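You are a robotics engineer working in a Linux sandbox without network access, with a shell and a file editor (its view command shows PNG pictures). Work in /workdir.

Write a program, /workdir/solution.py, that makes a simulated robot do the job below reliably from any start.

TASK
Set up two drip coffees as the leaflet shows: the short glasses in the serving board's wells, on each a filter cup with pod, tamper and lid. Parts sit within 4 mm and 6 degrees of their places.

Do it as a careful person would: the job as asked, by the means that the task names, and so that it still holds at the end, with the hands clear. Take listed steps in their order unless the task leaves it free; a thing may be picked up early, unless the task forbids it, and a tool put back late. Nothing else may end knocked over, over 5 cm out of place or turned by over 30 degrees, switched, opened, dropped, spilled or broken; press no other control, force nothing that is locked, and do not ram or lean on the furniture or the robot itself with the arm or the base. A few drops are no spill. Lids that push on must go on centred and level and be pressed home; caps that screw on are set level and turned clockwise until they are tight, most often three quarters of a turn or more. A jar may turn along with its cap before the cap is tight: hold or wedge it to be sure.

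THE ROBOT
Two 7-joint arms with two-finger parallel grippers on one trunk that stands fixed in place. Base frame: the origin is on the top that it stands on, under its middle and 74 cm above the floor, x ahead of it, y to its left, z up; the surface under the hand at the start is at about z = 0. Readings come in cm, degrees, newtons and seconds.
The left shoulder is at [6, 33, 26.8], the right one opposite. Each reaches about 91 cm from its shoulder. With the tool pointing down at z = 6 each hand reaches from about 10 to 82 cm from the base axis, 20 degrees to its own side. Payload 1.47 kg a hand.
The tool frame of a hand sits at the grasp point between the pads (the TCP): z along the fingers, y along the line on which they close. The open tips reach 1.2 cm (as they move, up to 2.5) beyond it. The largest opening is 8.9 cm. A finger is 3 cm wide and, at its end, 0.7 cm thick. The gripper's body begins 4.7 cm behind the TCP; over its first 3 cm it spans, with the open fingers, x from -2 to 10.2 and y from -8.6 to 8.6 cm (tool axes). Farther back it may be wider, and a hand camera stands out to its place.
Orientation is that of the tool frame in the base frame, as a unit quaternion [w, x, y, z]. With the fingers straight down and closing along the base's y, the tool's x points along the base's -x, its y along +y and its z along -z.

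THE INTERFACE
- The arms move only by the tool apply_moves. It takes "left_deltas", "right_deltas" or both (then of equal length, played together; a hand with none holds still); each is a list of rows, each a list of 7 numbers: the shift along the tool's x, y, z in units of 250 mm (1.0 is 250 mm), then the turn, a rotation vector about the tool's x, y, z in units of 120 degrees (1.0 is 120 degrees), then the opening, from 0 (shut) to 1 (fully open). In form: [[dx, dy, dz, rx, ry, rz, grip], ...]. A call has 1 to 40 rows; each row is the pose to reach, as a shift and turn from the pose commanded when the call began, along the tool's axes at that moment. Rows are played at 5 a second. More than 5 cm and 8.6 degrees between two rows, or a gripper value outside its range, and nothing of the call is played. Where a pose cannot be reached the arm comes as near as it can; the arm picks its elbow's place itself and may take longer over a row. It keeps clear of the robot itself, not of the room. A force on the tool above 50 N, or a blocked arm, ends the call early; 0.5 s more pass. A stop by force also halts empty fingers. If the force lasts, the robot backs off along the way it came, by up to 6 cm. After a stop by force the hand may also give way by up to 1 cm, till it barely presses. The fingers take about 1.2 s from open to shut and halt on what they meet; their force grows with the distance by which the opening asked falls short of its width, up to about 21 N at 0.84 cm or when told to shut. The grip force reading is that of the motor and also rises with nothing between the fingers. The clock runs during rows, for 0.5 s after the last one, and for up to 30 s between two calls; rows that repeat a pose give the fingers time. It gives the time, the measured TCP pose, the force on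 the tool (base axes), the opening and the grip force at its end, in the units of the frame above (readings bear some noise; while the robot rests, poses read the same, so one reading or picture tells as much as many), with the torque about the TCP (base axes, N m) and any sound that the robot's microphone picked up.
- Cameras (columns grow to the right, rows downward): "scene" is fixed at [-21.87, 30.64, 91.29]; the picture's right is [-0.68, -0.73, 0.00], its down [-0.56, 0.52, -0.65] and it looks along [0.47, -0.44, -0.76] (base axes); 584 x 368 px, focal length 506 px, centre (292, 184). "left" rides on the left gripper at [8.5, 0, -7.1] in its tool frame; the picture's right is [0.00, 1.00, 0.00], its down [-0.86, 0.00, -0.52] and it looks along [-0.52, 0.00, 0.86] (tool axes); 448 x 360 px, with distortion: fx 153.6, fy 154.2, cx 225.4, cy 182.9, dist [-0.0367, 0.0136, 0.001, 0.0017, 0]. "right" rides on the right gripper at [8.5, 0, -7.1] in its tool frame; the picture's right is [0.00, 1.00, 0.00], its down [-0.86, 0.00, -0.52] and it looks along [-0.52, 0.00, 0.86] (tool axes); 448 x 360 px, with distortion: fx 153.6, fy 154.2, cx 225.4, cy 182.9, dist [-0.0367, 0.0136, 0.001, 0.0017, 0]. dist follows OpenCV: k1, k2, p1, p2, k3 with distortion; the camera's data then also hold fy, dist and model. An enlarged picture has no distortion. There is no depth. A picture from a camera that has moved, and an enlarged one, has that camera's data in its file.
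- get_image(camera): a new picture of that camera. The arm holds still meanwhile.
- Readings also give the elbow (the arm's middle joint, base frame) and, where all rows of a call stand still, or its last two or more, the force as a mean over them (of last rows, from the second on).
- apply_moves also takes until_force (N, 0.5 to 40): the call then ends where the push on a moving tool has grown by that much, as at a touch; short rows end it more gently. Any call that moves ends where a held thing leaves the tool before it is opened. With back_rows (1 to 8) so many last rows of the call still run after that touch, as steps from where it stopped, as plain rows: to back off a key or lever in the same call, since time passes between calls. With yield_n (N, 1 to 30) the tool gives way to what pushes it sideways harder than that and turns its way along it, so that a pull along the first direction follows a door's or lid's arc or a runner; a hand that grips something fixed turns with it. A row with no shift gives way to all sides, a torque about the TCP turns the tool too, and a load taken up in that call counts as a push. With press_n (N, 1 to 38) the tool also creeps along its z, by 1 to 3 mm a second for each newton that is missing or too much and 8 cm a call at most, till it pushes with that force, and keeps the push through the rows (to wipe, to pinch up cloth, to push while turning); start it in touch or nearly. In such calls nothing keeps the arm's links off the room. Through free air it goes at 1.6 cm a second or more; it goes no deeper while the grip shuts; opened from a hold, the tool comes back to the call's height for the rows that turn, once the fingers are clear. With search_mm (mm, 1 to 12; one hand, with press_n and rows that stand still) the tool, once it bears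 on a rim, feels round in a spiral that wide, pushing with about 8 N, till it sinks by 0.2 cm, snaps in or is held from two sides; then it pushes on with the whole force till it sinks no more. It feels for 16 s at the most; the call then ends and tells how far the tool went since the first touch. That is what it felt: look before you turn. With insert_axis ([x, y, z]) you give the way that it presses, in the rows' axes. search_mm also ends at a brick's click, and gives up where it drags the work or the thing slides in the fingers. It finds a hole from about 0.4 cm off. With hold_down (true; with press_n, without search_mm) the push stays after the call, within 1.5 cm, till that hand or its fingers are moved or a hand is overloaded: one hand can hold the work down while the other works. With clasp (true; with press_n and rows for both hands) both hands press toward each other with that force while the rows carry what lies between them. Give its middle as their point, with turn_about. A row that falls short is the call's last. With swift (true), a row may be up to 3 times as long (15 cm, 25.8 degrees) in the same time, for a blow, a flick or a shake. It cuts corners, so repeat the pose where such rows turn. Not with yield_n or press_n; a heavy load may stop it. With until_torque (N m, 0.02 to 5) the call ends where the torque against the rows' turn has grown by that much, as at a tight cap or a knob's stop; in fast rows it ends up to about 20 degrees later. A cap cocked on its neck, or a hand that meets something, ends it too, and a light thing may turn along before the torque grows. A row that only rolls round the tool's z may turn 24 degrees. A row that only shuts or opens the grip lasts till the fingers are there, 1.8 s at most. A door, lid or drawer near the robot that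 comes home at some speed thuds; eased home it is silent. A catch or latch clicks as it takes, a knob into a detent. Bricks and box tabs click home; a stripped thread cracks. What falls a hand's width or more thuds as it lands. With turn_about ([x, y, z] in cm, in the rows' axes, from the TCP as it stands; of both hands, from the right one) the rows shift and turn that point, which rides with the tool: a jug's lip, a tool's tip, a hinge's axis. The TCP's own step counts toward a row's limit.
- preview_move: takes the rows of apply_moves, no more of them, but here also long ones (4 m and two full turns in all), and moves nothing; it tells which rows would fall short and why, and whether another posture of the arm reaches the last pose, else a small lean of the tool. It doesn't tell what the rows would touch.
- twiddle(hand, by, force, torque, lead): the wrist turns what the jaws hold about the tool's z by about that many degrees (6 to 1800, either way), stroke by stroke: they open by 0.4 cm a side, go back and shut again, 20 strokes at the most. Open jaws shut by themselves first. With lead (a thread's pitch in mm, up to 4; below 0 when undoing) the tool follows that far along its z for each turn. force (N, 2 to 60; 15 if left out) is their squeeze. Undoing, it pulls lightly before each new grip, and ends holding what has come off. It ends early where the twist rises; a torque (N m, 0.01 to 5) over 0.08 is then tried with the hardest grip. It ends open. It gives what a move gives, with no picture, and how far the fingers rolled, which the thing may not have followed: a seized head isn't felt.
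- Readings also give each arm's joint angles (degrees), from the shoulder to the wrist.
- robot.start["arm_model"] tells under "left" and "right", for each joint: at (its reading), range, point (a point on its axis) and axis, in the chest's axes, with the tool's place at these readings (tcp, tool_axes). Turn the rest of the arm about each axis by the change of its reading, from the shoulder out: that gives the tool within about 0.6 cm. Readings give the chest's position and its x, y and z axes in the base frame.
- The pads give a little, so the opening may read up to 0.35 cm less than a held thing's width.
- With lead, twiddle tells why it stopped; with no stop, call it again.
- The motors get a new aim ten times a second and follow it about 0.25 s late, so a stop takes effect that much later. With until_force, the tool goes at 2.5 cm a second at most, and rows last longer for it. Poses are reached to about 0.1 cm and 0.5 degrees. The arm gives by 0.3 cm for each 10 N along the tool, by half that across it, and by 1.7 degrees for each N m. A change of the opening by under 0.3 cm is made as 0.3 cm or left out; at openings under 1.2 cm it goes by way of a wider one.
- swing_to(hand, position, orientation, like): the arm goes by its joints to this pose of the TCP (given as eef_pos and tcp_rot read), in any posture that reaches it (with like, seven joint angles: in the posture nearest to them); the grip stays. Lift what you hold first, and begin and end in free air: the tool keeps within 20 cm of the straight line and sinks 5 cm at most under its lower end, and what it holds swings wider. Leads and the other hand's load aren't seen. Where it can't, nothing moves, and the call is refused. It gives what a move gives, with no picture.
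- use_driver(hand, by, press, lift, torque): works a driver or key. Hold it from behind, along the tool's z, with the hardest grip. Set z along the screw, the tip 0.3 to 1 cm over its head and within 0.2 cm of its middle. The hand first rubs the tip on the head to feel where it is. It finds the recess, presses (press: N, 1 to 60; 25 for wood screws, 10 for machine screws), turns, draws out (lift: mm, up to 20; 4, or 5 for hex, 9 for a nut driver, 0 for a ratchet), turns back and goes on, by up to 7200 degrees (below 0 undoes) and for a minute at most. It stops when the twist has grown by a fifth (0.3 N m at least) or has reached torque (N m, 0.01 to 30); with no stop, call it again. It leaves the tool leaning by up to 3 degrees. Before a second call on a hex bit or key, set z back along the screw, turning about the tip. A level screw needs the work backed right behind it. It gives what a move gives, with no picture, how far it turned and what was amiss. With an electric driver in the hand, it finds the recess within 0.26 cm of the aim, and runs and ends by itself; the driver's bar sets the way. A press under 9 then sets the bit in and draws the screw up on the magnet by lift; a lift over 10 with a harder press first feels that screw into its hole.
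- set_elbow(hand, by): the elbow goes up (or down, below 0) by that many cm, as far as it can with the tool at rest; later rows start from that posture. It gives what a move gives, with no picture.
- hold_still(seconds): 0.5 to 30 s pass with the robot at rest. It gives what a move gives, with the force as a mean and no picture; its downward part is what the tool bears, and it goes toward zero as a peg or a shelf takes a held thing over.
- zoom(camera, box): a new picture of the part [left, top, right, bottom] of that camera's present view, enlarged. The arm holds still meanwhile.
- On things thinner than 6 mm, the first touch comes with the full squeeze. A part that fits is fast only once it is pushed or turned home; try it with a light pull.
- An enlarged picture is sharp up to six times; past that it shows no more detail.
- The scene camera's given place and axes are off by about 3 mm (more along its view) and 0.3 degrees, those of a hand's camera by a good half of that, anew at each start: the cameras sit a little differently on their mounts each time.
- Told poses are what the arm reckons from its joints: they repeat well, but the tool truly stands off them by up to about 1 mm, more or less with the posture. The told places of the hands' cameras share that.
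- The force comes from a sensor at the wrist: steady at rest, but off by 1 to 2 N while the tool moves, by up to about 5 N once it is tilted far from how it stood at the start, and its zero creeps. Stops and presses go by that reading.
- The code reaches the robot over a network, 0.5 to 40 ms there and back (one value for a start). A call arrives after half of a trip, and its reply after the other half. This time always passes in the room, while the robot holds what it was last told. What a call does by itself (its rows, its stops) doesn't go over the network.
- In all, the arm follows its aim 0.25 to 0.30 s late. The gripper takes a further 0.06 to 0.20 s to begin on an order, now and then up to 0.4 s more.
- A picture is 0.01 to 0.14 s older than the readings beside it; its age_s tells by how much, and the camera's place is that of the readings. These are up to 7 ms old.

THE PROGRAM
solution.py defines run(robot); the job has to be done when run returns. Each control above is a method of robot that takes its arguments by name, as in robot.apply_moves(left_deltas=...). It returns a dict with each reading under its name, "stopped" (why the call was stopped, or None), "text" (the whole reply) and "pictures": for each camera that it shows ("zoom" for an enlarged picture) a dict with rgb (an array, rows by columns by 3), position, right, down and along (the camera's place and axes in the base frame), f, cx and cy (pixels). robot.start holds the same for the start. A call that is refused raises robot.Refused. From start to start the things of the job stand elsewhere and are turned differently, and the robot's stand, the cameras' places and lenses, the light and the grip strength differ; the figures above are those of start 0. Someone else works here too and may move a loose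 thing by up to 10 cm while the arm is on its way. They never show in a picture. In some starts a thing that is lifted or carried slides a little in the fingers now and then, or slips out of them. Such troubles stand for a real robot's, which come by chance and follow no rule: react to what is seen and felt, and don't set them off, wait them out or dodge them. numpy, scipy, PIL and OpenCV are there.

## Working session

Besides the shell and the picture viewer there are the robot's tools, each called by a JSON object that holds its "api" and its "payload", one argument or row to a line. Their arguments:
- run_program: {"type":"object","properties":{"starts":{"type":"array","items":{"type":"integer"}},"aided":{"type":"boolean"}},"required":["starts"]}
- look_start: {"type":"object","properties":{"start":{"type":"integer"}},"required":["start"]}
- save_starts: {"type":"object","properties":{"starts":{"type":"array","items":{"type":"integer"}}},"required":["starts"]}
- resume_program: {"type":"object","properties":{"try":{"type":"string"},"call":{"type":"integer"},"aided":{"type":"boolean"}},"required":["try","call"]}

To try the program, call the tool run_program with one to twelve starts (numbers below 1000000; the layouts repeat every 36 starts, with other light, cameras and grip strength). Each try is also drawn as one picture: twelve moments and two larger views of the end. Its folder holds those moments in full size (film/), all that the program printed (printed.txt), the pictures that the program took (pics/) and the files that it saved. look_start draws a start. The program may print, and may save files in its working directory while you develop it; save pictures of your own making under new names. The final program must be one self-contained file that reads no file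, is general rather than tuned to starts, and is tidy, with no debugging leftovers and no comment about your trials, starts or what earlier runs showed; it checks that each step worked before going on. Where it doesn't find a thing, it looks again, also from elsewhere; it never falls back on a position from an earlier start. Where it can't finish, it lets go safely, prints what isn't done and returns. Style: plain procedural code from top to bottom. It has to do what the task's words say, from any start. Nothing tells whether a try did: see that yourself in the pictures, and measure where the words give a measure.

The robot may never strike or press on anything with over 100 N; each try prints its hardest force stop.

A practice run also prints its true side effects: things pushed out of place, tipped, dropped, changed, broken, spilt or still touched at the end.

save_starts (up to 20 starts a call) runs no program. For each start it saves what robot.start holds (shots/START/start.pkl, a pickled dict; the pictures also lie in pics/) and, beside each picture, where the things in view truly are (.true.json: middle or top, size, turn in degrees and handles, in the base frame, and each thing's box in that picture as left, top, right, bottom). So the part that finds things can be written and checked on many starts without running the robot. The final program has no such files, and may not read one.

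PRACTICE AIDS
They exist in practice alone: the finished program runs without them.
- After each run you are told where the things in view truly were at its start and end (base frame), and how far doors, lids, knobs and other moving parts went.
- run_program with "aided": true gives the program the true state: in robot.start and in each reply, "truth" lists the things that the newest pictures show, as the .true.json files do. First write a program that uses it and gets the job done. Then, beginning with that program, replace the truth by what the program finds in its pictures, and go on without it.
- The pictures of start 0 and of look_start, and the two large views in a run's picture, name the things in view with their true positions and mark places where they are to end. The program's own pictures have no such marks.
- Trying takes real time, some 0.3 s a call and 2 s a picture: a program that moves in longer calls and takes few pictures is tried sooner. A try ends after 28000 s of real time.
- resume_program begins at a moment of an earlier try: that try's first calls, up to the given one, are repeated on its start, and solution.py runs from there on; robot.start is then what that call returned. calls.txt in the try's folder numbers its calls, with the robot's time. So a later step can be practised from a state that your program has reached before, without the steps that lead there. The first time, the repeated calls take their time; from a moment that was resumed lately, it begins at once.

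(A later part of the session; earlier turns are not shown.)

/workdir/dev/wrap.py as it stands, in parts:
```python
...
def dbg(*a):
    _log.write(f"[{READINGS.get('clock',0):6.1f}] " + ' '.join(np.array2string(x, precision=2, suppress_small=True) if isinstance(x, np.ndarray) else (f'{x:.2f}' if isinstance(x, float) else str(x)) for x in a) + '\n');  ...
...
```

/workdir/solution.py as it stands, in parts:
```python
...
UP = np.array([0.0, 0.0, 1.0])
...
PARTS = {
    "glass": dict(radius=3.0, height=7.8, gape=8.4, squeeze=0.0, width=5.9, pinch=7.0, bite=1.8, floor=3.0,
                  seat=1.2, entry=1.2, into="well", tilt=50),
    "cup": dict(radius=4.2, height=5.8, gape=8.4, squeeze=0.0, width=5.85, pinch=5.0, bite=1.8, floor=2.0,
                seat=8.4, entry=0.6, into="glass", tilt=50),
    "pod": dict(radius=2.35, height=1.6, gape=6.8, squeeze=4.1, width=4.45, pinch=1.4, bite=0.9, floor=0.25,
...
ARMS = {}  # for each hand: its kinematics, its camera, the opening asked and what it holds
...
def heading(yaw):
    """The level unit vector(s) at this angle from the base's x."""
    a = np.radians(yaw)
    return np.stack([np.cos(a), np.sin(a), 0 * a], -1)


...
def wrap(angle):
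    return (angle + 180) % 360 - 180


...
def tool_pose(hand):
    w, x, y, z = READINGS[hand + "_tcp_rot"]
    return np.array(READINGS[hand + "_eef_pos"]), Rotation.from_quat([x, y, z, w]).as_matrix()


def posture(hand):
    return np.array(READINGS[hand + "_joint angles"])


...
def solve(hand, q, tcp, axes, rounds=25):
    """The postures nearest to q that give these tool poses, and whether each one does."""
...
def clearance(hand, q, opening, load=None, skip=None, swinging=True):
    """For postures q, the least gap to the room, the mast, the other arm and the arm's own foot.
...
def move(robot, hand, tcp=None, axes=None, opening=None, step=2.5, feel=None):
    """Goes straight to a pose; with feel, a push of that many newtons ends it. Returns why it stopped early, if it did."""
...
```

```bash
cd /workdir && for f in $(grep -l 'left the tool' runs/*/dev.log); do echo $f; grep -B4 -A3 'left the tool' $f | cut -c1-210 | grep -v ' see '; done | head -120
```

```text
runs/008_start0/dev.log
left go [31.4 33.1  9.4] err [-0.08 -0.05  0.01] 0.11 F [-0.1, 0.2, 0.1] op 8.87 0.1 q [0.3, -31.5, -0.6, 169.9, -0.4, 41.6, 0.0] t 10.2 
left go [31.4 33.1  5.4] err [ 0.05  0.02 -0.04] 0.11 F [-0.3, 0.2, 0.2] op 8.87 0.0 q [0.3, -21.4, -0.8, 171.8, -0.4, 29.7, -0.1] t 11.8 
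left go [31.4 33.1  5.4] err [0.05 0.02 0.1 ] 0.16 F [-0.3, -0.3, 0.1] op 5.85 20.8 q [0.3, -21.8, -0.8, 171.8, -0.4, 30.0, -0.1] t 13.7 
left go [31.4 33.1 20. ] err [-0.06 -0.02 -0.06] 0.11 F [-0.4, 0.3, -0.7] op 5.85 20.6 q [0.3, -44.3, -0.5, 158.2, -0.3, 66.0, 0.0] t 15.2 
left swing [28.5 -6.  24. ] err [ 7.15 25.63 -0.91] 35.52 q [22.6, -28.5, 1.5, 143.1, 0.4, 65.8, -0.7] dq [-37.4, -24.4, 1.5, 23.5, 0.4, 1.3, -0.7] span 60 dt 1.5 stopped (left hand): the held thing left the to
left go [ 36.   -18.96  24.  ] err [ 1.53  1.04 -0.17] 2.05 F [0.9, -0.9, 1.2] op 0.0 17.5 q [70.4, 20.5, -13.5, 139.8, -1.6, -54.5, 5.3] t 20.7 
right swing [ 45.6 -31.6  27.3] err [-0.04  0.02  0.02] 0.31 q [3.1, -11.6, -5.3, 121.1, 7.5, 75.7, -124.2] dq [2.1, -0.2, -1.8, 0.2, -0.5, -0.2, 0.5] span 132 dt 3.5 
right swing [ 45. -50.  33.] err [-0.04 -0.04  0.05] 0.12 q [-22.0, -10.5, -1.5, 111.3, -0.2, 79.2, 6.6] dq [1.6, -0.0, -1.5, -0.1, -0.2, 0.1, 0.2] span 131 dt 3.4 
runs/013_start19/dev.log
    #169 apply l [35.71, -5.76, 6.3] q[51, 18, 1, 124, -1, 38, 1] F[0.5, -0.1, -0.1] op4.0 0.1N  
    #171 apply l [35.75, -5.73, 4.0] q[51, 21, 1, 124, -1, 35, 1] F[0.4, -0.1, -0.1] op4.0 0.1N  
    #172 apply l [35.75, -5.73, 3.99] q[51, 21, 1, 124, -1, 35, 1] F[0.4, -0.1, -0.3] op1.37 28.1N  
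    #173 apply l [35.67, -5.66, 8.83] q[51, 15, 2, 124, -1, 42, 1] F[0.4, 0.0, -0.4] op0.0 23.0N stopped in row 5 (left hand): the held thing left the tool; the commanded pose is now the  
[ 202.2] LOST {'kind': 'tamper', 'base': array([2.69422296e-16, 0.00000000e+00, 3.99617822e+00]), 'axis': array([-1.2246468e-16,  0.0000000e+00, -1.0000000e+00])} [35.67 -5.66  8.83]
[ 202.2]    TRUTH scene [('tamper', [35.6, -5.3, 1.5], 0)]
[ 202.2]    TRUTH left [('tamper', [35.6, -5.3, 1.5], 0)]
--
    #213 apply r [85.05, -8.28, 3.72] q[18, 71, 0, 51, -4, 23, 6] F[0.1, 0.2, 0.2] op1.37 28.1N  
    #214 apply r [85.06, -8.26, 9.72] q[18, 64, 0, 54, -4, 28, 6] F[-0.1, 0.1, -0.5] op1.37 27.6N  
[ 253.3]    grip [-1.13  0.25  3.44] tilt -35.00
    #216 swing r [81.96, -2.49, 9.42] q[21, 61, 1, 60, 4, 25, -9] F[-0.6, 0.4, -3.9] op0.0 23.0N stopped (right hand): the held thing left the tool; the commanded pose is now the measured 
[ 255.2] SWINGFAIL right [21. 61.  1. 60.  4. 25. -9.] [ 38.  55.   7.  68.  31.  35. -64.] [2.97 2.81]
[ 255.2] LOST {'kind': 'tamper', 'base': array([-1.13486832,  0.24531768,  3.43647613]), 'axis': array([ 0.57357644,  0.        , -0.81915204])} [81.96 -2.49  9.42]
[ 255.2]    TRUTH scene [('tamper', [85.0, -8.1, 1.5], 0)]
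runs/014_start37/dev.log
    #119 apply l [8.19, -7.58, 8.22] q[82, 2, 5, 141, 0, 37, 12] F[0.2, 0.1, 0.5] op8.4 0.1N  
    #121 apply l [8.19, -7.64, 5.32] q[82, 7, 5, 142, -1, 31, 13] F[0.3, 0.3, 0.3] op8.4 0.1N  
    #122 apply l [8.19, -7.64, 5.35] q[82, 7, 5, 142, -1, 31, 13] F[0.3, 0.7, 1.5] op5.85 27.6N  
    #123 apply l [8.25, -7.69, 12.5] q[81, -3, 6, 139, 1, 44, 11] F[0.5, -0.4, -0.1] op1.51 1.6N stopped in row 5 (left hand): the held thing left the tool; the commanded pose is now the  
[ 144.3] LOST cup [ 8.25 -7.69 12.5 ] False
[ 144.3]    TRUTH scene [('cup', [6.8, -7.0, 2.9], 0)]
[ 144.3]    TRUTH left [('cup', [6.8, -7.0, 2.9], 0)]
runs/014_start42/dev.log
    #289 apply r [24.53, 19.54, 6.51] q[68, 28, 2, 107, -2, 45, 4] F[0.1, 0.1, -1.0] op3.96 0.1N  
    #291 apply r [24.54, 19.77, 4.03] q[68, 31, 2, 107, -2, 42, 4] F[0.4, -0.1, -0.8] op3.96 0.1N  
    #292 apply r [24.53, 19.75, 3.99] q[68, 31, 2, 107, -2, 41, 4] F[0.3, 0.2, -0.7] op1.36 28.0N  
    #293 apply r [24.52, 19.68, 9.91] q[68, 25, 3, 106, -2, 49, 4] F[0.3, 0.1, -0.8] op0.0 19.9N stopped in row 4 (right hand): the held thing left the tool; the commanded pose is now the 
[ 324.6] LOST tamper [24.52 19.68  9.91] False
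[ 324.6]    TRUTH scene [('tamper', [24.5, 20.3, 1.5], 0)]
[ 324.6]    TRUTH right [('tamper', [24.5, 20.3, 1.5], 0)]
runs/014_start46/dev.log
    #75 apply r [38.22, 16.71, 10.18] q[56, 31, 2, 96, -2, 53, -2] F[0.1, -0.4, -0.4] op8.4 0.0N  
    #77 apply r [38.17, 16.8, 7.26] q[55, 34, 2, 96, -2, 50, -2] F[0.2, 0.0, 0.0] op8.4 0.1N  
    #78 apply r [38.17, 16.8, 7.29] q[55, 34, 2, 96, -1, 50, -2] F[0.0, -0.1, 0.2] op5.88 27.0N  
    #79 apply r [38.15, 16.79, 16.65] q[55, 27, 3, 91, -1, 62, -2] F[0.0, -0.2, -0.1] op4.08 1.3N stopped in row 7 (right hand): the held thing left the tool; the commanded pose is now the 
[  90.4] LOST glass [38.15 16.79 16.65] False
[  90.4]    TRUTH scene [('glass', [36.3, 8.4, 2.8], 86), ('lid', [45.5, 5.4, 1.5], 0)]
[  90.4]    TRUTH right [('glass', [36.3, 8.4, 2.8], 86), ('lid', [45.5, 5.4, 1.5], 0)]
runs/015_start41/dev.log
    #292 apply r [47.57, -8.74, 4.16] q[31, 20, -1, 126, 0, 34, -8] F[0.2, -0.7, 0.5] op1.59 20.9N  
    #293 apply r [47.51, -8.76, 10.31] q[31, 12, -1, 124, 0, 44, -7] F[-0.1, -0.5, -0.4] op1.59 21.0N  
[ 364.2]    grip [-0.07 -0.09  3.95] tilt 0.00
    #295 swing r [41.35, -12.38, 19.34] q[30, -9, 0, 133, 0, 56, -7] F[0.5, -0.4, 0.1] op0.0 15.3N stopped (right hand): the held thing left the tool; the commanded pose is now the measured heard=thud
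[ 366.0] SWINGFAIL right [ 30.  -9.  -0. 133.   0.  56.  -7.] [ 45. -36.  -0. 151.  -0.  65.  -0.] [3.69 3.77]
[ 366.0] LOST lid [ 41.35 -12.38  19.34] False
[ 366.0]    TRUTH scene [('glass', [32.2, -6.8, 5.1], 0), ('pod', [32.0, -6.9, 10.0], 0), ('cup', [32.2, -6.9, 11.3], 0), ('tamper', [32.4, -6.8, 12.3], 0), ('lid', [40.4, -13.7, 1.5], 0)]
```

```bash
cd /workdir && cat > dev/drop.py <<'EOF'

# ---- dev harness: lets a part fall on purpose, to try the recovery
_pick = pick
_rng = np.random.default_rng()
_todo = list(DROPS)
def pick(robot, hand, part, grip, q):
    ok = _pick(robot, hand, part, grip, q)
    kind = part['kind']
    if ok and kind in _todo and part['axis'] is UP:
        _todo.remove(kind)
        tcp, axes = tool_pose(hand)
        ang = _rng.uniform(*DROP_TILT[kind]) * _rng.choice([-1, 1])
        for ang in (ang, -ang, ang / 2, -ang / 2, 0):
            a2 = axes @ Rotation.from_euler('y', ang, degrees=True).as_matrix()
            to = tcp + heading(_rng.uniform(0, 360)) * _rng.uniform(0, DROP_SHIFT) + UP * _rng.uniform(0, 3)
            qq, good = solve(hand, posture(hand), to, a2[None])
            if good[0] and clearance(hand, qq, ARMS[hand]['opening'], None, None, False)[0] > 0.5: break
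        move(robot, hand, to, a2)
        load, ARMS[hand]['load'] = ARMS[hand]['load'], None
        move(robot, hand, opening=PARTS[kind]['gape'])
        dbg('DROP', kind, float(ang), to)
        move(robot, hand, tcp, axes)
        ARMS[hand]['load'] = load
    return ok
EOF
cat > build.sh <<'EOF'
#!/bin/bash
cd /workdir; cat dev/p[0-9]_*.py dev/wrap.py > solution.py
if [ -n "$1" ]; then echo "$1" >> solution.py; cat dev/drop.py >> solution.py; fi
python3 -m py_compile solution.py
EOF
./build.sh "DROPS=['glass','cup','pod','tamper','lid']; DROP_SHIFT=6; DROP_TILT=dict(glass=(25,45),cup=(0,45),pod=(0,45),tamper=(0,45),lid=(0,45))" && tail -5 solution.py
```

```text
        move(robot, hand, opening=PARTS[kind]['gape'])
        dbg('DROP', kind, float(ang), to)
        move(robot, hand, tcp, axes)
        ARMS[hand]['load'] = load
    return ok
```

{"api": "run_program", "payload": {
  "starts": [36,37,39,40,41,42,43,45],
  "aided": true
}}

```text
start 36: the program ran to its end; ended at 373 s after 329 calls; force stops 0; side effects: none; picture: runs/016_start36/film.png
truly, at the start (base frame, cm): serving board middle [32.7, -3.4, 1.2], turned -79.0 degrees; short glass middle [12.6, 1.3, 3.9], turned 133.0 degrees; filter cup middle [31.4, 33.1, 2.9], turned 34.0 degrees; coffee pod middle [19.3, -9.1, 0.8], turned -12.0 degrees; coffee tamper middle [41.5, 10.0, 1.5], turned 23.0 degrees; filter lid middle [45.6, -9.4, 1.5], turned -164.0 degrees; short glass middle [16.7, -18.3, 3.9], turned -152.0 degrees; filter cup middle [36.1, -40.8, 2.9], turned -76.0 degrees; coffee pod middle [38.9, -29.5, 0.8], turned 129.0 degrees; coffee tamper middle [32.1, -21.2, 1.5], turned -157.0 degrees; filter lid middle [49.7, -28.9, 1.5], turned -73.0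 degrees; coffee leaflet middle [66.4, -0.4, 13.3], turned -84.0 degrees
truly, at the end (base frame, cm): serving board middle [32.7, -3.4, 1.2], turned -79.0 degrees; short glass middle [33.9, -9.5, 5.1], turned -102.0 degrees; filter cup middle [33.9, -9.5, 11.3], turned -26.0 degrees; coffee pod middle [19.3, -9.1, 0.8], turned -12.0 degrees; coffee tamper middle [41.5, 10.0, 1.5], turned 23.0 degrees; filter lid middle [45.6, -9.4, 1.5], turned -164.0 degrees; short glass middle [31.4, 2.6, 5.1], turned -153.0 degrees; filter cup middle [48.9, -49.7, 3.6], turned -129.0 degrees; coffee pod middle [38.9, -29.5, 0.8], turned 129.0 degrees; coffee tamper middle [32.1, -21.2, 1.5], turned -157.0 degrees; filter lid middle [49.7, -28.9, 1.5], turned -73.0 degrees
Not set in: 1 x cup, 2 x pod, 2 x tamper, 2 x lid

start 37: the program ran to its end; ended at 172 s after 163 calls; force stops 0; side effects: none; picture: runs/016_start37/film.png
truly, at the start (base frame, cm): serving board middle [43.4, -18.2, 1.2], turned -32.0 degrees; short glass middle [41.4, -31.1, 3.9], turned 51.0 degrees; filter cup middle [8.2, -7.7, 2.9], turned 146.0 degrees; coffee pod middle [24.1, -27.5, 0.8], turned -84.0 degrees; coffee tamper middle [26.3, -8.1, 1.5], turned -65.0 degrees; filter lid middle [35.5, 4.0, 1.5], turned 81.0 degrees; short glass middle [44.8, -45.2, 3.9], turned -28.0 degrees; filter cup middle [67.4, -38.3, 2.9], turned -126.0 degrees; coffee pod middle [59.0, -32.4, 0.8], turned -68.0 degrees; coffee tamper middle [62.6, -15.9, 1.5], turned 17.0 degrees; filter lid middle [43.2, -3.0, 1.5], turned -135.0 degrees; coffee leaflet middle [67.3, 7.4, 13.3], turned -36.0 degrees
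truly, at the end (base frame, cm): serving board middle [43.4, -18.2, 1.2], turned -32.0 degrees; short glass middle [25.3, -33.6, 2.8], turned 87.0 degrees; filter cup middle [8.2, -7.7, 2.9], turned 146.0 degrees; coffee pod middle [24.1, -27.5, 0.8], turned -84.0 degrees; coffee tamper middle [26.3, -8.1, 1.5], turned -65.0 degrees; filter lid middle [35.5, 4.0, 1.5], turned 81.0 degrees; short glass middle [48.6, -21.5, 5.1], turned 2.0 degrees; filter cup middle [67.4, -38.3, 2.9], turned -126.0 degrees; coffee pod middle [59.0, -32.4, 0.8], turned -68.0 degrees; coffee tamper middle [62.6, -15.9, 1.5], turned 17.0 degrees; filter lid middle [43.2, -3.0, 1.5], turned -135.0 degrees
Not set in: 1 x glass, 2 x cup, 2 x pod, 2 x tamper, 2 x lid

start 39: the program ran to its end; ended at 594 s after 497 calls; force stops 0; side effects: none; picture: runs/016_start39/film.png
truly, at the start (base frame, cm): serving board middle [28.2, -9.7, 1.2], turned -56.0 degrees; short glass middle [13.2, -9.7, 3.9], turned 41.0 degrees; filter cup middle [6.2, 13.4, 2.9], turned -151.0 degrees; coffee pod middle [41.9, -11.0, 0.8], turned 88.0 degrees; coffee tamper middle [37.7, 3.6, 1.5], turned -12.0 degrees; filter lid middle [29.2, 15.8, 1.5], turned 25.0 degrees; short glass middle [37.3, -32.8, 3.9], turned 145.0 degrees; filter cup middle [52.3, -34.1, 2.9], turned 153.0 degrees; coffee pod middle [18.5, -18.5, 0.8], turned -17.0 degrees; coffee tamper middle [27.0, -28.6, 1.5], turned -91.0 degrees; filter lid middle [57.1, -19.5, 1.5], turned 13.0 degrees; coffee leaflet middle [57.9, 9.1, 13.3], turned -57.0 degrees
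truly, at the end (base frame, cm): serving board middle [28.2, -9.7, 1.2], turned -56.0 degrees; short glass middle [31.6, -14.9, 5.1], turned 42.0 degrees; filter cup middle [24.7, -4.5, 11.3], turned 88.0 degrees; filter lid middle [24.7, -4.5, 15.1], turned 15.0 degrees; short glass middle [24.8, -4.4, 5.1], turned 68.0 degrees; filter cup middle [31.5, -14.9, 11.3], turned -119.0 degrees; filter lid middle [31.5, -14.9, 15.1], turned 36.0 degrees
All parts of both coffees are set in.

start 40: the program ran to its end; ended at 253 s after 251 calls; force stops 0; side effects: none; picture: runs/016_start40/film.png
truly, at the start (base frame, cm): serving board middle [42.2, 22.1, 1.2], turned -139.0 degrees; short glass middle [70.4, 40.7, 3.9], turned 12.0 degrees; filter cup middle [53.0, 52.3, 2.9], turned -168.0 degrees; coffee pod middle [61.7, 29.8, 0.8], turned -24.0 degrees; coffee tamper middle [76.5, 20.4, 1.5], turned 88.0 degrees; filter lid middle [26.5, 10.8, 1.5], turned 12.0 degrees; short glass middle [10.1, 21.0, 3.9], turned 146.0 degrees; filter cup middle [32.5, 32.2, 2.9], turned -97.0 degrees; coffee pod middle [28.8, -8.2, 0.8], turned 6.0 degrees; coffee tamper middle [49.2, 5.5, 1.5], turned -24.0 degrees; filter lid middle [16.7, 2.2, 1.5], turned -132.0 degrees; coffee leaflet middle [57.4, -9.9, 13.3], turned -135.0 degrees
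truly, at the end (base frame, cm): serving board middle [42.2, 22.1, 1.2], turned -139.0 degrees; short glass middle [78.5, 40.7, 2.8], turned -51.0 degrees; filter cup middle [53.0, 52.3, 2.9], turned -168.0 degrees; coffee pod middle [61.7, 29.8, 0.8], turned -24.0 degrees; coffee tamper middle [76.5, 20.4, 1.5], turned 88.0 degrees; filter lid middle [26.5, 10.8, 1.5], turned 12.0 degrees; short glass middle [46.9, 26.2, 5.1], turned -117.0 degrees; filter cup middle [32.5, 32.2, 2.9], turned -97.0 degrees; coffee pod middle [28.8, -8.2, 0.8], turned 6.0 degrees; coffee tamper middle [49.2, 5.5, 1.5], turned -24.0 degrees; filter lid middle [16.7, 2.2, 1.5], turned -132.0 degrees
Not set in: 1 x glass, 2 x cup, 2 x pod, 2 x tamper, 2 x lid

start 41: the program ran to its end; ended at 217 s after 200 calls; force stops 0; side effects: none; picture: runs/016_start41/film.png
truly, at the start (base frame, cm): serving board middle [33.0, -0.6, 1.2], turned 83.0 degrees; short glass middle [47.0, 16.1, 3.9], turned 72.0 degrees; filter cup middle [35.6, 39.7, 2.9], turned 5.0 degrees; coffee pod middle [47.9, 7.1, 0.8], turned -54.0 degrees; coffee tamper middle [16.1, 14.2, 1.5], turned -26.0 degrees; filter lid middle [37.9, 24.7, 1.5], turned -44.0 degrees; short glass middle [37.2, -20.6, 3.9], turned 132.0 degrees; filter cup middle [11.4, -21.4, 2.9], turned 157.0 degrees; coffee pod middle [40.1, -30.8, 0.8], turned 92.0 degrees; coffee tamper middle [18.6, 6.3, 1.5], turned -101.0 degrees; filter lid middle [47.4, -8.8, 1.5], turned 15.0 degrees; coffee leaflet middle [65.4, -2.5, 13.3], turned -99.0 degrees
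truly, at the end (base frame, cm): serving board middle [33.0, -0.6, 1.2], turned 83.0 degrees; short glass middle [35.8, 21.4, 2.8], turned 96.0 degrees; filter cup middle [35.6, 39.7, 2.9], turned 5.0 degrees; coffee pod middle [47.9, 7.1, 0.8], turned -54.0 degrees; coffee tamper middle [16.1, 14.2, 1.5], turned -26.0 degrees; filter lid middle [35.9, 30.3, 1.5], turned -50.0 degrees; short glass middle [33.7, 5.5, 5.1], turned 147.0 degrees; filter cup middle [11.4, -21.4, 2.9], turned 157.0 degrees; coffee pod middle [40.1, -30.8, 0.8], turned 92.0 degrees; coffee tamper middle [18.6, 6.3, 1.5], turned -101.0 degrees; filter lid middle [47.4, -8.8, 1.5], turned 15.0 degrees
Not set in: 1 x glass, 2 x cup, 2 x pod, 2 x tamper, 2 x lid

start 42: the program ran to its end; ended at 568 s after 478 calls; force stops 0; side effects: none; picture: runs/016_start42/film.png
truly, at the start (base frame, cm): serving board middle [34.5, -18.7, 1.2], turned -80.0 degrees; short glass middle [16.1, 4.2, 3.9], turned 2.0 degrees; filter cup middle [14.3, -20.0, 2.9], turned 61.0 degrees; coffee pod middle [32.9, 0.7, 0.8], turned 26.0 degrees; coffee tamper middle [24.5, 19.8, 1.5], turned 10.0 degrees; filter lid middle [46.7, 6.4, 1.5], turned 27.0 degrees; short glass middle [52.9, -51.7, 3.9], turned 172.0 degrees; filter cup middle [38.7, -53.1, 2.9], turned -167.0 degrees; coffee pod middle [20.0, -33.8, 0.8], turned -2.0 degrees; coffee tamper middle [48.4, -7.8, 1.5], turned -175.0 degrees; filter lid middle [52.8, -22.1, 1.5], turned -149.0 degrees; coffee leaflet middle [63.1, 3.8, 13.3], turned -76.0 degrees
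truly, at the end (base frame, cm): serving board middle [34.5, -18.7, 1.2], turned -80.0 degrees; short glass middle [33.4, -12.6, 5.1], turned -39.0 degrees; filter cup middle [35.7, -24.8, 11.3], turned -5.0 degrees; filter lid middle [33.3, -12.7, 15.1], turned 5.0 degrees; short glass middle [35.8, -24.9, 5.1], turned 95.0 degrees; filter cup middle [33.4, -12.7, 11.3], turned -99.0 degrees; filter lid middle [35.7, -24.8, 15.1], turned -127.0 degrees
All parts of both coffees are set in.

start 43: the program ran to its end; ended at 602 s after 581 calls; force stops 0; side effects: none; picture: runs/016_start43/film.png
truly, at the start (base frame, cm): serving board middle [42.2, -19.9, 1.2], turned -31.0 degrees; short glass middle [37.2, -32.4, 3.9], turned -128.0 degrees; filter cup middle [12.9, 1.1, 2.9], turned -23.0 degrees; coffee pod middle [25.2, -32.6, 0.8], turned -33.0 degrees; coffee tamper middle [19.6, -14.3, 1.5], turned 106.0 degrees; filter lid middle [54.1, -10.2, 1.5], turned -48.0 degrees; short glass middle [33.8, -43.6, 3.9], turned 130.0 degrees; filter cup middle [54.4, -57.5, 2.9], turned -117.0 degrees; coffee pod middle [45.4, -39.6, 0.8], turned -75.0 degrees; coffee tamper middle [70.7, -30.1, 1.5], turned 68.0 degrees; filter lid middle [62.1, -24.6, 1.5], turned -66.0 degrees; coffee leaflet middle [49.6, 11.1, 13.3], turned -34.0 degrees
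truly, at the end (base frame, cm): serving board middle [42.2, -19.9, 1.2], turned -31.0 degrees; short glass middle [24.4, -26.5, 2.8], turned -108.0 degrees; filter cup middle [12.9, 1.1, 2.9], turned -23.0 degrees; coffee pod middle [25.2, -32.6, 0.8], turned -33.0 degrees; coffee tamper middle [19.6, -14.3, 1.5], turned 106.0 degrees; filter lid middle [54.1, -10.2, 1.5], turned -48.0 degrees; short glass middle [47.6, -23.1, 5.1], turned 169.0 degrees; filter cup middle [54.4, -57.5, 2.9], turned -117.0 degrees; coffee pod middle [45.4, -39.6, 0.8], turned -75.0 degrees; coffee tamper middle [70.7, -30.1, 1.5], turned 68.0 degrees; filter lid middle [62.1, -24.6, 1.5], turned -66.0 degrees; coffee leaflet middle [49.6, 11.1, 13.3], turned -34.0 degrees
Not set in: 1 x glass, 2 x cup, 2 x pod, 2 x tamper, 2 x lid

start 45: the program ran to its end; ended at 165 s after 152 calls; force stops 0; side effects: none; picture: runs/016_start45/film.png
truly, at the start (base frame, cm): serving board middle [33.6, -9.4, 1.2], turned -88.0 degrees; short glass middle [13.4, -0.3, 3.9], turned -131.0 degrees; filter cup middle [13.1, 18.3, 2.9], turned -59.0 degrees; coffee pod middle [41.7, 11.1, 0.8], turned 29.0 degrees; coffee tamper middle [48.0, -17.0, 1.5], turned -21.0 degrees; filter lid middle [46.8, -2.2, 1.5], turned -41.0 degrees; short glass middle [13.8, -9.6, 3.9], turned -4.0 degrees; filter cup middle [55.8, -31.8, 2.9], turned -44.0 degrees; coffee pod middle [27.1, -38.2, 0.8], turned 93.0 degrees; coffee tamper middle [35.9, -40.3, 1.5], turned -106.0 degrees; filter lid middle [20.7, -19.2, 1.5], turned -154.0 degrees; coffee leaflet middle [64.8, 3.9, 13.3], turned -87.0 degrees
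truly, at the end (base frame, cm): serving board middle [33.6, -9.4, 1.2], turned -88.0 degrees; short glass middle [33.9, -15.6, 5.1], turned -161.0 degrees; filter cup middle [13.1, 18.3, 2.9], turned -59.0 degrees; coffee pod middle [41.7, 11.1, 0.8], turned 29.0 degrees; coffee tamper middle [48.0, -17.0, 1.5], turned -21.0 degrees; filter lid middle [46.8, -2.2, 1.5], turned -41.0 degrees; short glass middle [7.0, -18.8, 2.8], turned -32.0 degrees; filter cup middle [55.8, -31.8, 2.9], turned -44.0 degrees; coffee pod middle [27.1, -38.2, 0.8], turned 93.0 degrees; coffee tamper middle [35.9, -40.3, 1.5], turned -106.0 degrees; filter lid middle [20.7, -19.2, 1.5], turned -154.0 degrees
Not set in: 1 x glass, 2 x cup, 2 x pod, 2 x tamper, 2 x lid
```

```bash
cd /workdir; for r in runs/016_start{36,37,40,41,43,45}; do echo "== $r"; grep -v '^    #' $r/dev.log | sed -n '/DROP/,$p' | grep -v 'survey \[' | cut -c1-230 | head -24; done
```

```text
== runs/016_start36
[  54.9] DROP glass 40.89 [18.57  6.67 18.25]
[  56.8] LOST glass [17.56  2.18 16.64] False
[  56.8]    TRUTH scene [('glass', [23.3, 16.1, 2.8], 86), ('pod', [19.3, -9.1, 0.8], 0)]
[  56.8]    TRUTH right [('glass', [23.3, 16.1, 2.8], 86), ('pod', [19.3, -9.1, 0.8], 0)]
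[ 120.5] FALLEN glass 52 0.22 [23.2 16.2  3.2 85.8 63.5] 0.17 [ 21.3  16.    5.7 101.  332.1] 0.16 [ 24.8  14.1   5.6  74.1 159.8] 0.16 [ 25.1  17.3   2.6  74.5 160.5]
[ 120.5] choose glass 3.56 right [ 16.9  -18.33   0.  ] 12 [ 53. -48.  -0. 164.   0.  76.   1.]
[ 141.0]   see glass pick pic 80 moved [0.02 0.14 0.31] lean 0.46 match 0.49 err [0.03, 0.06, 0.31]t0
[ 148.1]   see glass check_grip pic 81 moved [-0.1 -0.1  0.3] lean 0.73 match 0.48 err [-0.03, -0.04, 0.27]t0
[ 148.1]    grip [ 1.26 -0.01  6.88] tilt 12.00
[ 150.7]   see well set_in pic 82 moved [-0.24  0.1   0.46] lean 0.06 match 0.90 err [-0.13, 0.13, 0.46]t0
[ 154.2]   see glass check_grip pic 83 moved [0.19 0.29 0.3 ] lean 1.38 match 0.44 err [0.2, 0.34, 0.56]t1
[ 154.2]    grip [ 1.53 -0.04  6.51] tilt 12.00
[ 160.0]    lowered, short by 0.18 off [0.01 0.05]
[ 164.0]   see glass set_in pic 84 moved [-0.15 -0.22 -0.06] lean 0.52 match 0.66 err [-0.03, 0.09, 0.4]t0
[ 164.0] PLACED glass rel [-0.15 -0.22 -0.06] abs [-0.15 -0.22] lean 0.52
[ 174.4]   see glass check_grip pic 85 moved [0.19 0.22 0.23] lean 0.83 match 0.44 err [0.14, 0.34, 0.64]t0
[ 174.4]    grip [ 1.77 -0.02  6.23] tilt 12.00
[ 180.3]    lowered, short by 0.15 off [0.   0.02]
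[ 184.3]   see glass set_in pic 86 moved [-0.11 -0.11 -0.07] lean 0.43 match 0.67 err [-0.09, 0.11, 0.39]t0
[ 184.3] PLACED glass rel [-0.11 -0.11 -0.07] abs [-0.11 -0.11] lean 0.43
[ 184.3] choose glass 14.49 left [21.47 12.69  2.87] 46 [  34.  -24.  -30.  167.   30.   55. -129.]
[ 195.2]   see glass pick pic 88 moved [ 0.35  0.11 -0.53] lean 80.73 match 0.37 err [0.23, 0.15, 0.17]t86
[ 202.6]   see glass check_grip pic 89 moved [-0.12 -0.18 -0.65] lean 86.76 match 0.28 err [0.1, -0.05, -0.15]t87
[ 202.6]   see glass check_grip pic 90 moved [-0.01  0.24 -0.79] lean 75.84 match 0.28 err [0.25, 0.22, 0.43]t87
== runs/016_start37
[  76.5] DROP glass -44.82 [ 38.97 -33.51  17.09]
[  78.7] LOST glass [ 41.28 -31.17  16.73] False
[  78.7]    TRUTH scene [('glass', [25.3, -33.6, 2.8], 86)]
[  78.7]    TRUTH right [('glass', [25.3, -33.6, 2.8], 86)]
[ 122.5] NOROUTE left [ -0. -45.   0. 128.   0.  96.   0.] [-100.  -72.    0.  150.    0.   90.    0.] [2.8  0.71]
[ 127.0] FALLEN glass 39 0.15 [ 26.4 -31.5  -0.   65.2 271.5] 0.12 [ 26.7 -36.6   5.1  70.8 270.8] 0.10 [ 26.6 -35.7   5.   91.5  91.9] 0.10 [ 24.7 -33.7   6.4  37.7   0.7]
[ 127.0] choose glass 1.00 right [ 44.93 -45.45   0.  ] 0 [-18.  -7.  -0. 135.   0.  51.  -3.]
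[ 145.5]   see glass pick pic 80 moved [-0.07  0.09 -0.02] lean 0.70 match 0.46 err [0.02, -0.2, -0.02]t0
[ 152.0]   see glass check_grip pic 81 moved [-0.06 -0.16 -0.07] lean 0.48 match 0.44 err [0.01, -0.19, 0.02]t0
[ 152.0]    grip [-0.02  0.17  7.36] tilt 0.00
[ 154.5]   see well set_in pic 82 moved [ 0.07 -0.3   0.12] lean 0.07 match 0.89 err [0.14, -0.24, 0.12]t0
[ 157.9]   see glass check_grip pic 83 moved [ 0.06  0.01 -0.  ] lean 0.26 match 0.44 err [0.11, -0.12, 0.04]t0
[ 157.9]    grip [0.04 0.18 7.37] tilt 0.00
[ 164.5]    lowered, short by -0.08 off [-0.02  0.04]
[ 168.8]   see glass set_in pic 84 moved [ 0.01  0.04 -0.1 ] lean 0.20 match 0.67 err [0.2, -0.2, 0.01]t0
[ 168.8] PLACED glass rel [ 0.01  0.04 -0.1 ] abs [0.01 0.04] lean 0.20
[ 168.8] choose glass inf
[ 171.9] END [('glass', [25.3, -33.6, 2.8], 86)]
[ 171.9] real time 219.70 cpu 30.75
== runs/016_start40
[ 125.5] DROP glass 44.72 [67.98 36.07 17.72]
[ 127.6] LOST glass [70.08 40.71 16.53] False
[ 127.6]    TRUTH scene [('glass', [78.5, 40.7, 2.8], 86), ('pod', [61.7, 29.8, 0.8], 0)]
[ 127.6]    TRUTH left [('glass', [78.5, 40.7, 2.8], 86), ('pod', [61.7, 29.8, 0.8], 0)]
[ 183.1] NOROUTE right [-97. -72.  -1. 150.  -2.  90.   3.] [40. 24. -0. 73.  0. 72. -0.] [ 1.95 12.42]
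[ 194.4] FALLEN glass 42 0.24 [78.4 40.7  2.4 85.5 24.9] 0.17 [ 80.4  39.9   2.6  82.1 119.5] 0.17 [42.  11.1  7.4  4.1 63.6] 0.16 [ 43.1  11.7   3.7  -1.9 -36.2]
[ 194.4] choose glass 5.72 left [10.34 21.07  0.  ] 24 [ 70. -48.  -1. 164.   0.  88.   2.]
[ 218.4] choose glass 9.08 left [10.31 21.05  0.  ] 24 [ 77. -52.   8. 166.  -3.  88. -24.]
[ 227.7]   see glass pick pic 127 moved [-0.06  0.11 -0.23] lean 0.30 match 0.39 err [0.03, 0.36, -0.23]t0
[ 233.9]   see glass check_grip pic 128 moved [-0.02  0.11 -0.17] lean 0.89 match 0.36 err [0.18, 0.41, -0.19]t0
[ 233.9]    grip [2.82 0.05 6.89] tilt 24.00
[ 237.2]   see well set_in pic 129 moved [-0.37 -0.16 -0.1 ] lean 0.03 match 0.91 err [-0.41, 0.1, -0.1]t0
[ 239.9]   see glass check_grip pic 130 moved [-0.    0.01  0.01] lean 1.16 match 0.39 err [-0.33, 0.13, -0.2]t1
[ 239.9]    grip [2.82 0.04 6.88] tilt 24.00
[ 246.3]    lowered, short by -0.03 off [ 0.05 -0.02]
[ 250.3]   see glass set_in pic 131 moved [-0.06 -0.07 -0.13] lean 0.71 match 0.62 err [-0.44, 0.0, -0.24]t0
[ 250.3] PLACED glass rel [-0.06 -0.07 -0.13] abs [-0.06 -0.07] lean 0.71
[ 250.3] choose glass inf
[ 253.4] END [('glass', [78.5, 40.7, 2.8], 86)]
[ 253.4] real time 302.29 cpu 43.72
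== runs/016_start41
[ 101.2] DROP glass -39.61 [45.57 19.2  19.31]
[ 103.3] LOST glass [47.23 16.01 16.66] False
[ 103.3]    TRUTH scene [('glass', [35.8, 21.4, 2.8], 86), ('pod', [47.9, 7.1, 0.8], 0)]
[ 103.3]    TRUTH left [('glass', [35.8, 21.4, 2.8], 86), ('pod', [47.9, 7.1, 0.8], 0)]
[ 168.3] FALLEN glass 50 0.12 [ 36.7  -4.6   1.1  95.2 256.8] 0.12 [ 34.4  22.8   1.2  88.5 281.8] 0.11 [36.8 -4.9  1.2 84.9 85.3] 0.10 [ 35.8  16.3   3.5  83.8 281.2]
[ 168.3] choose glass 0.98 left [ 37.24 -20.68   0.  ] 0 [60. 33.  0. 82. -0. 65. -0.]
[ 186.6]   see glass pick pic 102 moved [-0.01  0.04  0.06] lean 0.46 match 0.45 err [0.16, -0.22, 0.06]t0
[ 193.6]   see glass check_grip pic 103 moved [0.08 0.   0.14] lean 0.43 match 0.40 err [0.21, -0.27, 0.1]t0
[ 193.6]    grip [ 0.04 -0.07  7.16] tilt 0.00
[ 197.7]   see well set_in pic 104 moved [ 0.17 -0.09  0.22] lean 0.03 match 0.89 err [0.21, -0.28, 0.22]t0
[ 201.1]   see glass check_grip pic 105 moved [-0.    0.    0.01] lean 0.44 match 0.44 err [0.27, -0.27, 0.19]t0
[ 201.1]    grip [ 0.04 -0.07  7.15] tilt 0.00
[ 207.5]    lowered, short by -0.09 off [ 0.   -0.01]
[ 211.6]   see glass set_in pic 106 moved [-0.03 -0.04 -0.07] lean 0.07 match 0.67 err [0.25, -0.27, 0.15]t0
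[ 211.6] PLACED glass rel [-0.03 -0.04 -0.07] abs [-0.03 -0.04] lean 0.07
[ 211.6] choose glass inf
[ 216.8] END [('glass', [35.8, 21.4, 2.8], 86)]
[ 216.8] real time 249.84 cpu 35.76
== runs/016_start43
[  43.6] DROP glass -27.05 [ 36.72 -26.81  17.55]
[  45.2] LOST glass [ 36.87 -32.71  16.52] False
[  45.2]    TRUTH scene [('glass', [24.9, -27.0, 2.8], 86), ('pod', [25.2, -32.6, 0.8], 0), ('glass', [33.8, -43.6, 3.9], 0), ('pod', [45.4, -39.6, 0.8], 0)]
[  45.2]    TRUTH right [('glass', [24.9, -27.0, 2.8], 86), ('pod', [25.2, -32.6, 0.8], 0), ('glass', [33.8, -43.6, 3.9], 0), ('pod', [45.4, -39.6, 0.8], 0)]
[ 106.6] FALLEN glass 45 0.16 [ 23.4 -28.8   3.5  85.7  88.3] 0.14 [ 25.7 -29.    5.8  85.8  88.2] 0.14 [ 23.9 -21.    3.6  93.9 267.9] 0.13 [ 26.2 -28.8   3.8  64.  272.9]
[ 106.6] choose glass 1.01 right [ 33.85 -43.49   0.  ] 0 [-21. -30.  -0. 156.  -0.  55.   2.]
[ 128.1]   see glass pick pic 67 moved [-0.17  0.08 -0.08] lean 0.75 match 0.48 err [-0.38, -0.03, -0.08]t0
[ 135.4]   see glass check_grip pic 68 moved [-0.03 -0.26 -0.09] lean 0.56 match 0.42 err [-0.29, -0.09, -0.1]t0
[ 135.4]    grip [0.08 0.25 7.39] tilt 0.00
[ 137.9]   see well set_in pic 69 moved [-0.29 -0.13  0.05] lean 0.03 match 0.90 err [-0.18, -0.27, 0.05]t0
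[ 141.4]   see glass check_grip pic 70 moved [ 0.03  0.07 -0.03] lean 0.18 match 0.46 err [-0.23, -0.24, -0.07]t0
[ 141.4]    grip [0.12 0.19 7.42] tilt 0.00
[ 148.0]    lowered, short by -0.10 off [ 0.03 -0.  ]
[ 152.1]   see glass set_in pic 71 moved [ 0.08 -0.06 -0.08] lean 0.12 match 0.69 err [-0.2, -0.32, -0.03]t0
[ 152.1] PLACED glass rel [ 0.08 -0.06 -0.08] abs [ 0.08 -0.06] lean 0.12
[ 196.5] FALLEN glass 43 0.12 [ 23.6 -25.6   5.   95.9 273.9] 0.11 [ 42.2 -38.    4.   42.8 149.8] 0.11 [ 22.9 -26.2   0.9  86.7  90.1] 0.11 [ 23.1 -31.9   0.6  97.4 274.1]
[ 196.5] choose glass 15.48 right [ 23.31 -21.71   5.4 ] 46 [   3.  -28.  -40.  169.   23.   67. -136.]
[ 216.5]   see glass pick pic 116 moved [0.31 0.   0.08] lean 95.22 match 0.27 err [-1.06, 1.41, 2.32]t86
[ 273.1] FALLEN glass 45 0.13 [ 24.5 -21.1   4.1  79.9 266.7] 0.12 [ 51.5 -53.2   3.6  43.4 136. ] 0.12 [ 34.  -15.3   2.1  87.9 149.1] 0.11 [ 26.2 -28.9   4.9  99.5  93. ]
[ 273.1] choose glass 12.92 right [ 24.68 -17.22   3.41] 12 [  28.  -28.  -73.  173.   31.   62. -142.]
[ 292.7]   see glass pick pic 163 moved [ 0.34 -0.22 -0.1 ] lean 86.44 match 0.20 err [-0.15, 5.68, 0.75]t86
[ 350.4] FALLEN glass 42 0.13 [ 23.8 -28.9   3.6  97.7  87.7] 0.12 [ 26.4 -28.9   6.   75.1 271.1] 0.11 [ 24.3 -27.    6.8  24.5  10.4] 0.11 [ 26.3 -29.3   4.6  88.8  95.8]
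[ 350.4] choose glass 16.20 right [ 23.65 -32.76   4.15] 46 [ 27.  -2.  26. 152. -25.  78. 160.]
[ 366.1]   see glass pick pic 207 moved [0.11 0.4  0.2 ] lean 94.47 match 0.32 err [-0.86, -1.48, 1.25]t86
== runs/016_start45
[  49.2] DROP glass -44.58 [13.47 -9.44 19.41]
[  51.4] LOST glass [13.76 -9.6  16.6 ] False
[  51.4]    TRUTH scene [('glass', [13.4, -0.3, 3.9], 0), ('glass', [7.0, -18.8, 2.8], 86), ('lid', [20.7, -19.2, 1.5], 0)]
[  51.4]    TRUTH right [('glass', [13.4, -0.3, 3.9], 0), ('glass', [7.0, -18.8, 2.8], 86), ('lid', [20.7, -19.2, 1.5], 0)]
[ 116.8] FALLEN glass 44 0.23 [  7.2 -18.8   2.8  86.1 234.9] 0.16 [  7.4 -18.9   3.3  93.2  53.7] 0.13 [  7.7 -17.5   6.2 114.8 318.5] 0.12 [  7.6 -17.5   3.1  84.2 149.8]
[ 116.8] choose glass 1.30 left [13.62 -0.38  0.  ] 0 [ 77. -20.  -0. 148.  -0.  52.  47.]
[ 138.1]   see glass pick pic 71 moved [-0.04  0.03  0.05] lean 0.30 match 0.50 err [0.24, 0.04, 0.05]t0
[ 144.5]   see glass check_grip pic 72 moved [0.06 0.13 0.04] lean 0.25 match 0.46 err [0.15, 0.1, -0.02]t0
[ 144.5]    grip [-0.01 -0.14  7.26] tilt 0.00
[ 146.4]   see well set_in pic 73 moved [-0.04  0.13  0.16] lean 0.12 match 0.89 err [0.17, -0.06, 0.16]t0
[ 149.1]   see glass check_grip pic 74 moved [-0.02 -0.03  0.02] lean 0.17 match 0.44 err [0.18, -0.1, -0.01]t0
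[ 149.1]    grip [ 0.01 -0.11  7.24] tilt 0.00
[ 155.6]    lowered, short by -0.14 off [0.04 0.  ]
[ 159.7]   see glass set_in pic 75 moved [ 0.06  0.01 -0.12] lean 0.16 match 0.68 err [0.14, -0.04, 0.04]t0
[ 159.7] PLACED glass rel [ 0.06  0.01 -0.12] abs [0.06 0.01] lean 0.16
[ 159.7] choose glass inf
[ 164.8] END [('glass', [7.0, -18.8, 2.8], 86)]
[ 164.8] real time 199.95 cpu 29.32
```

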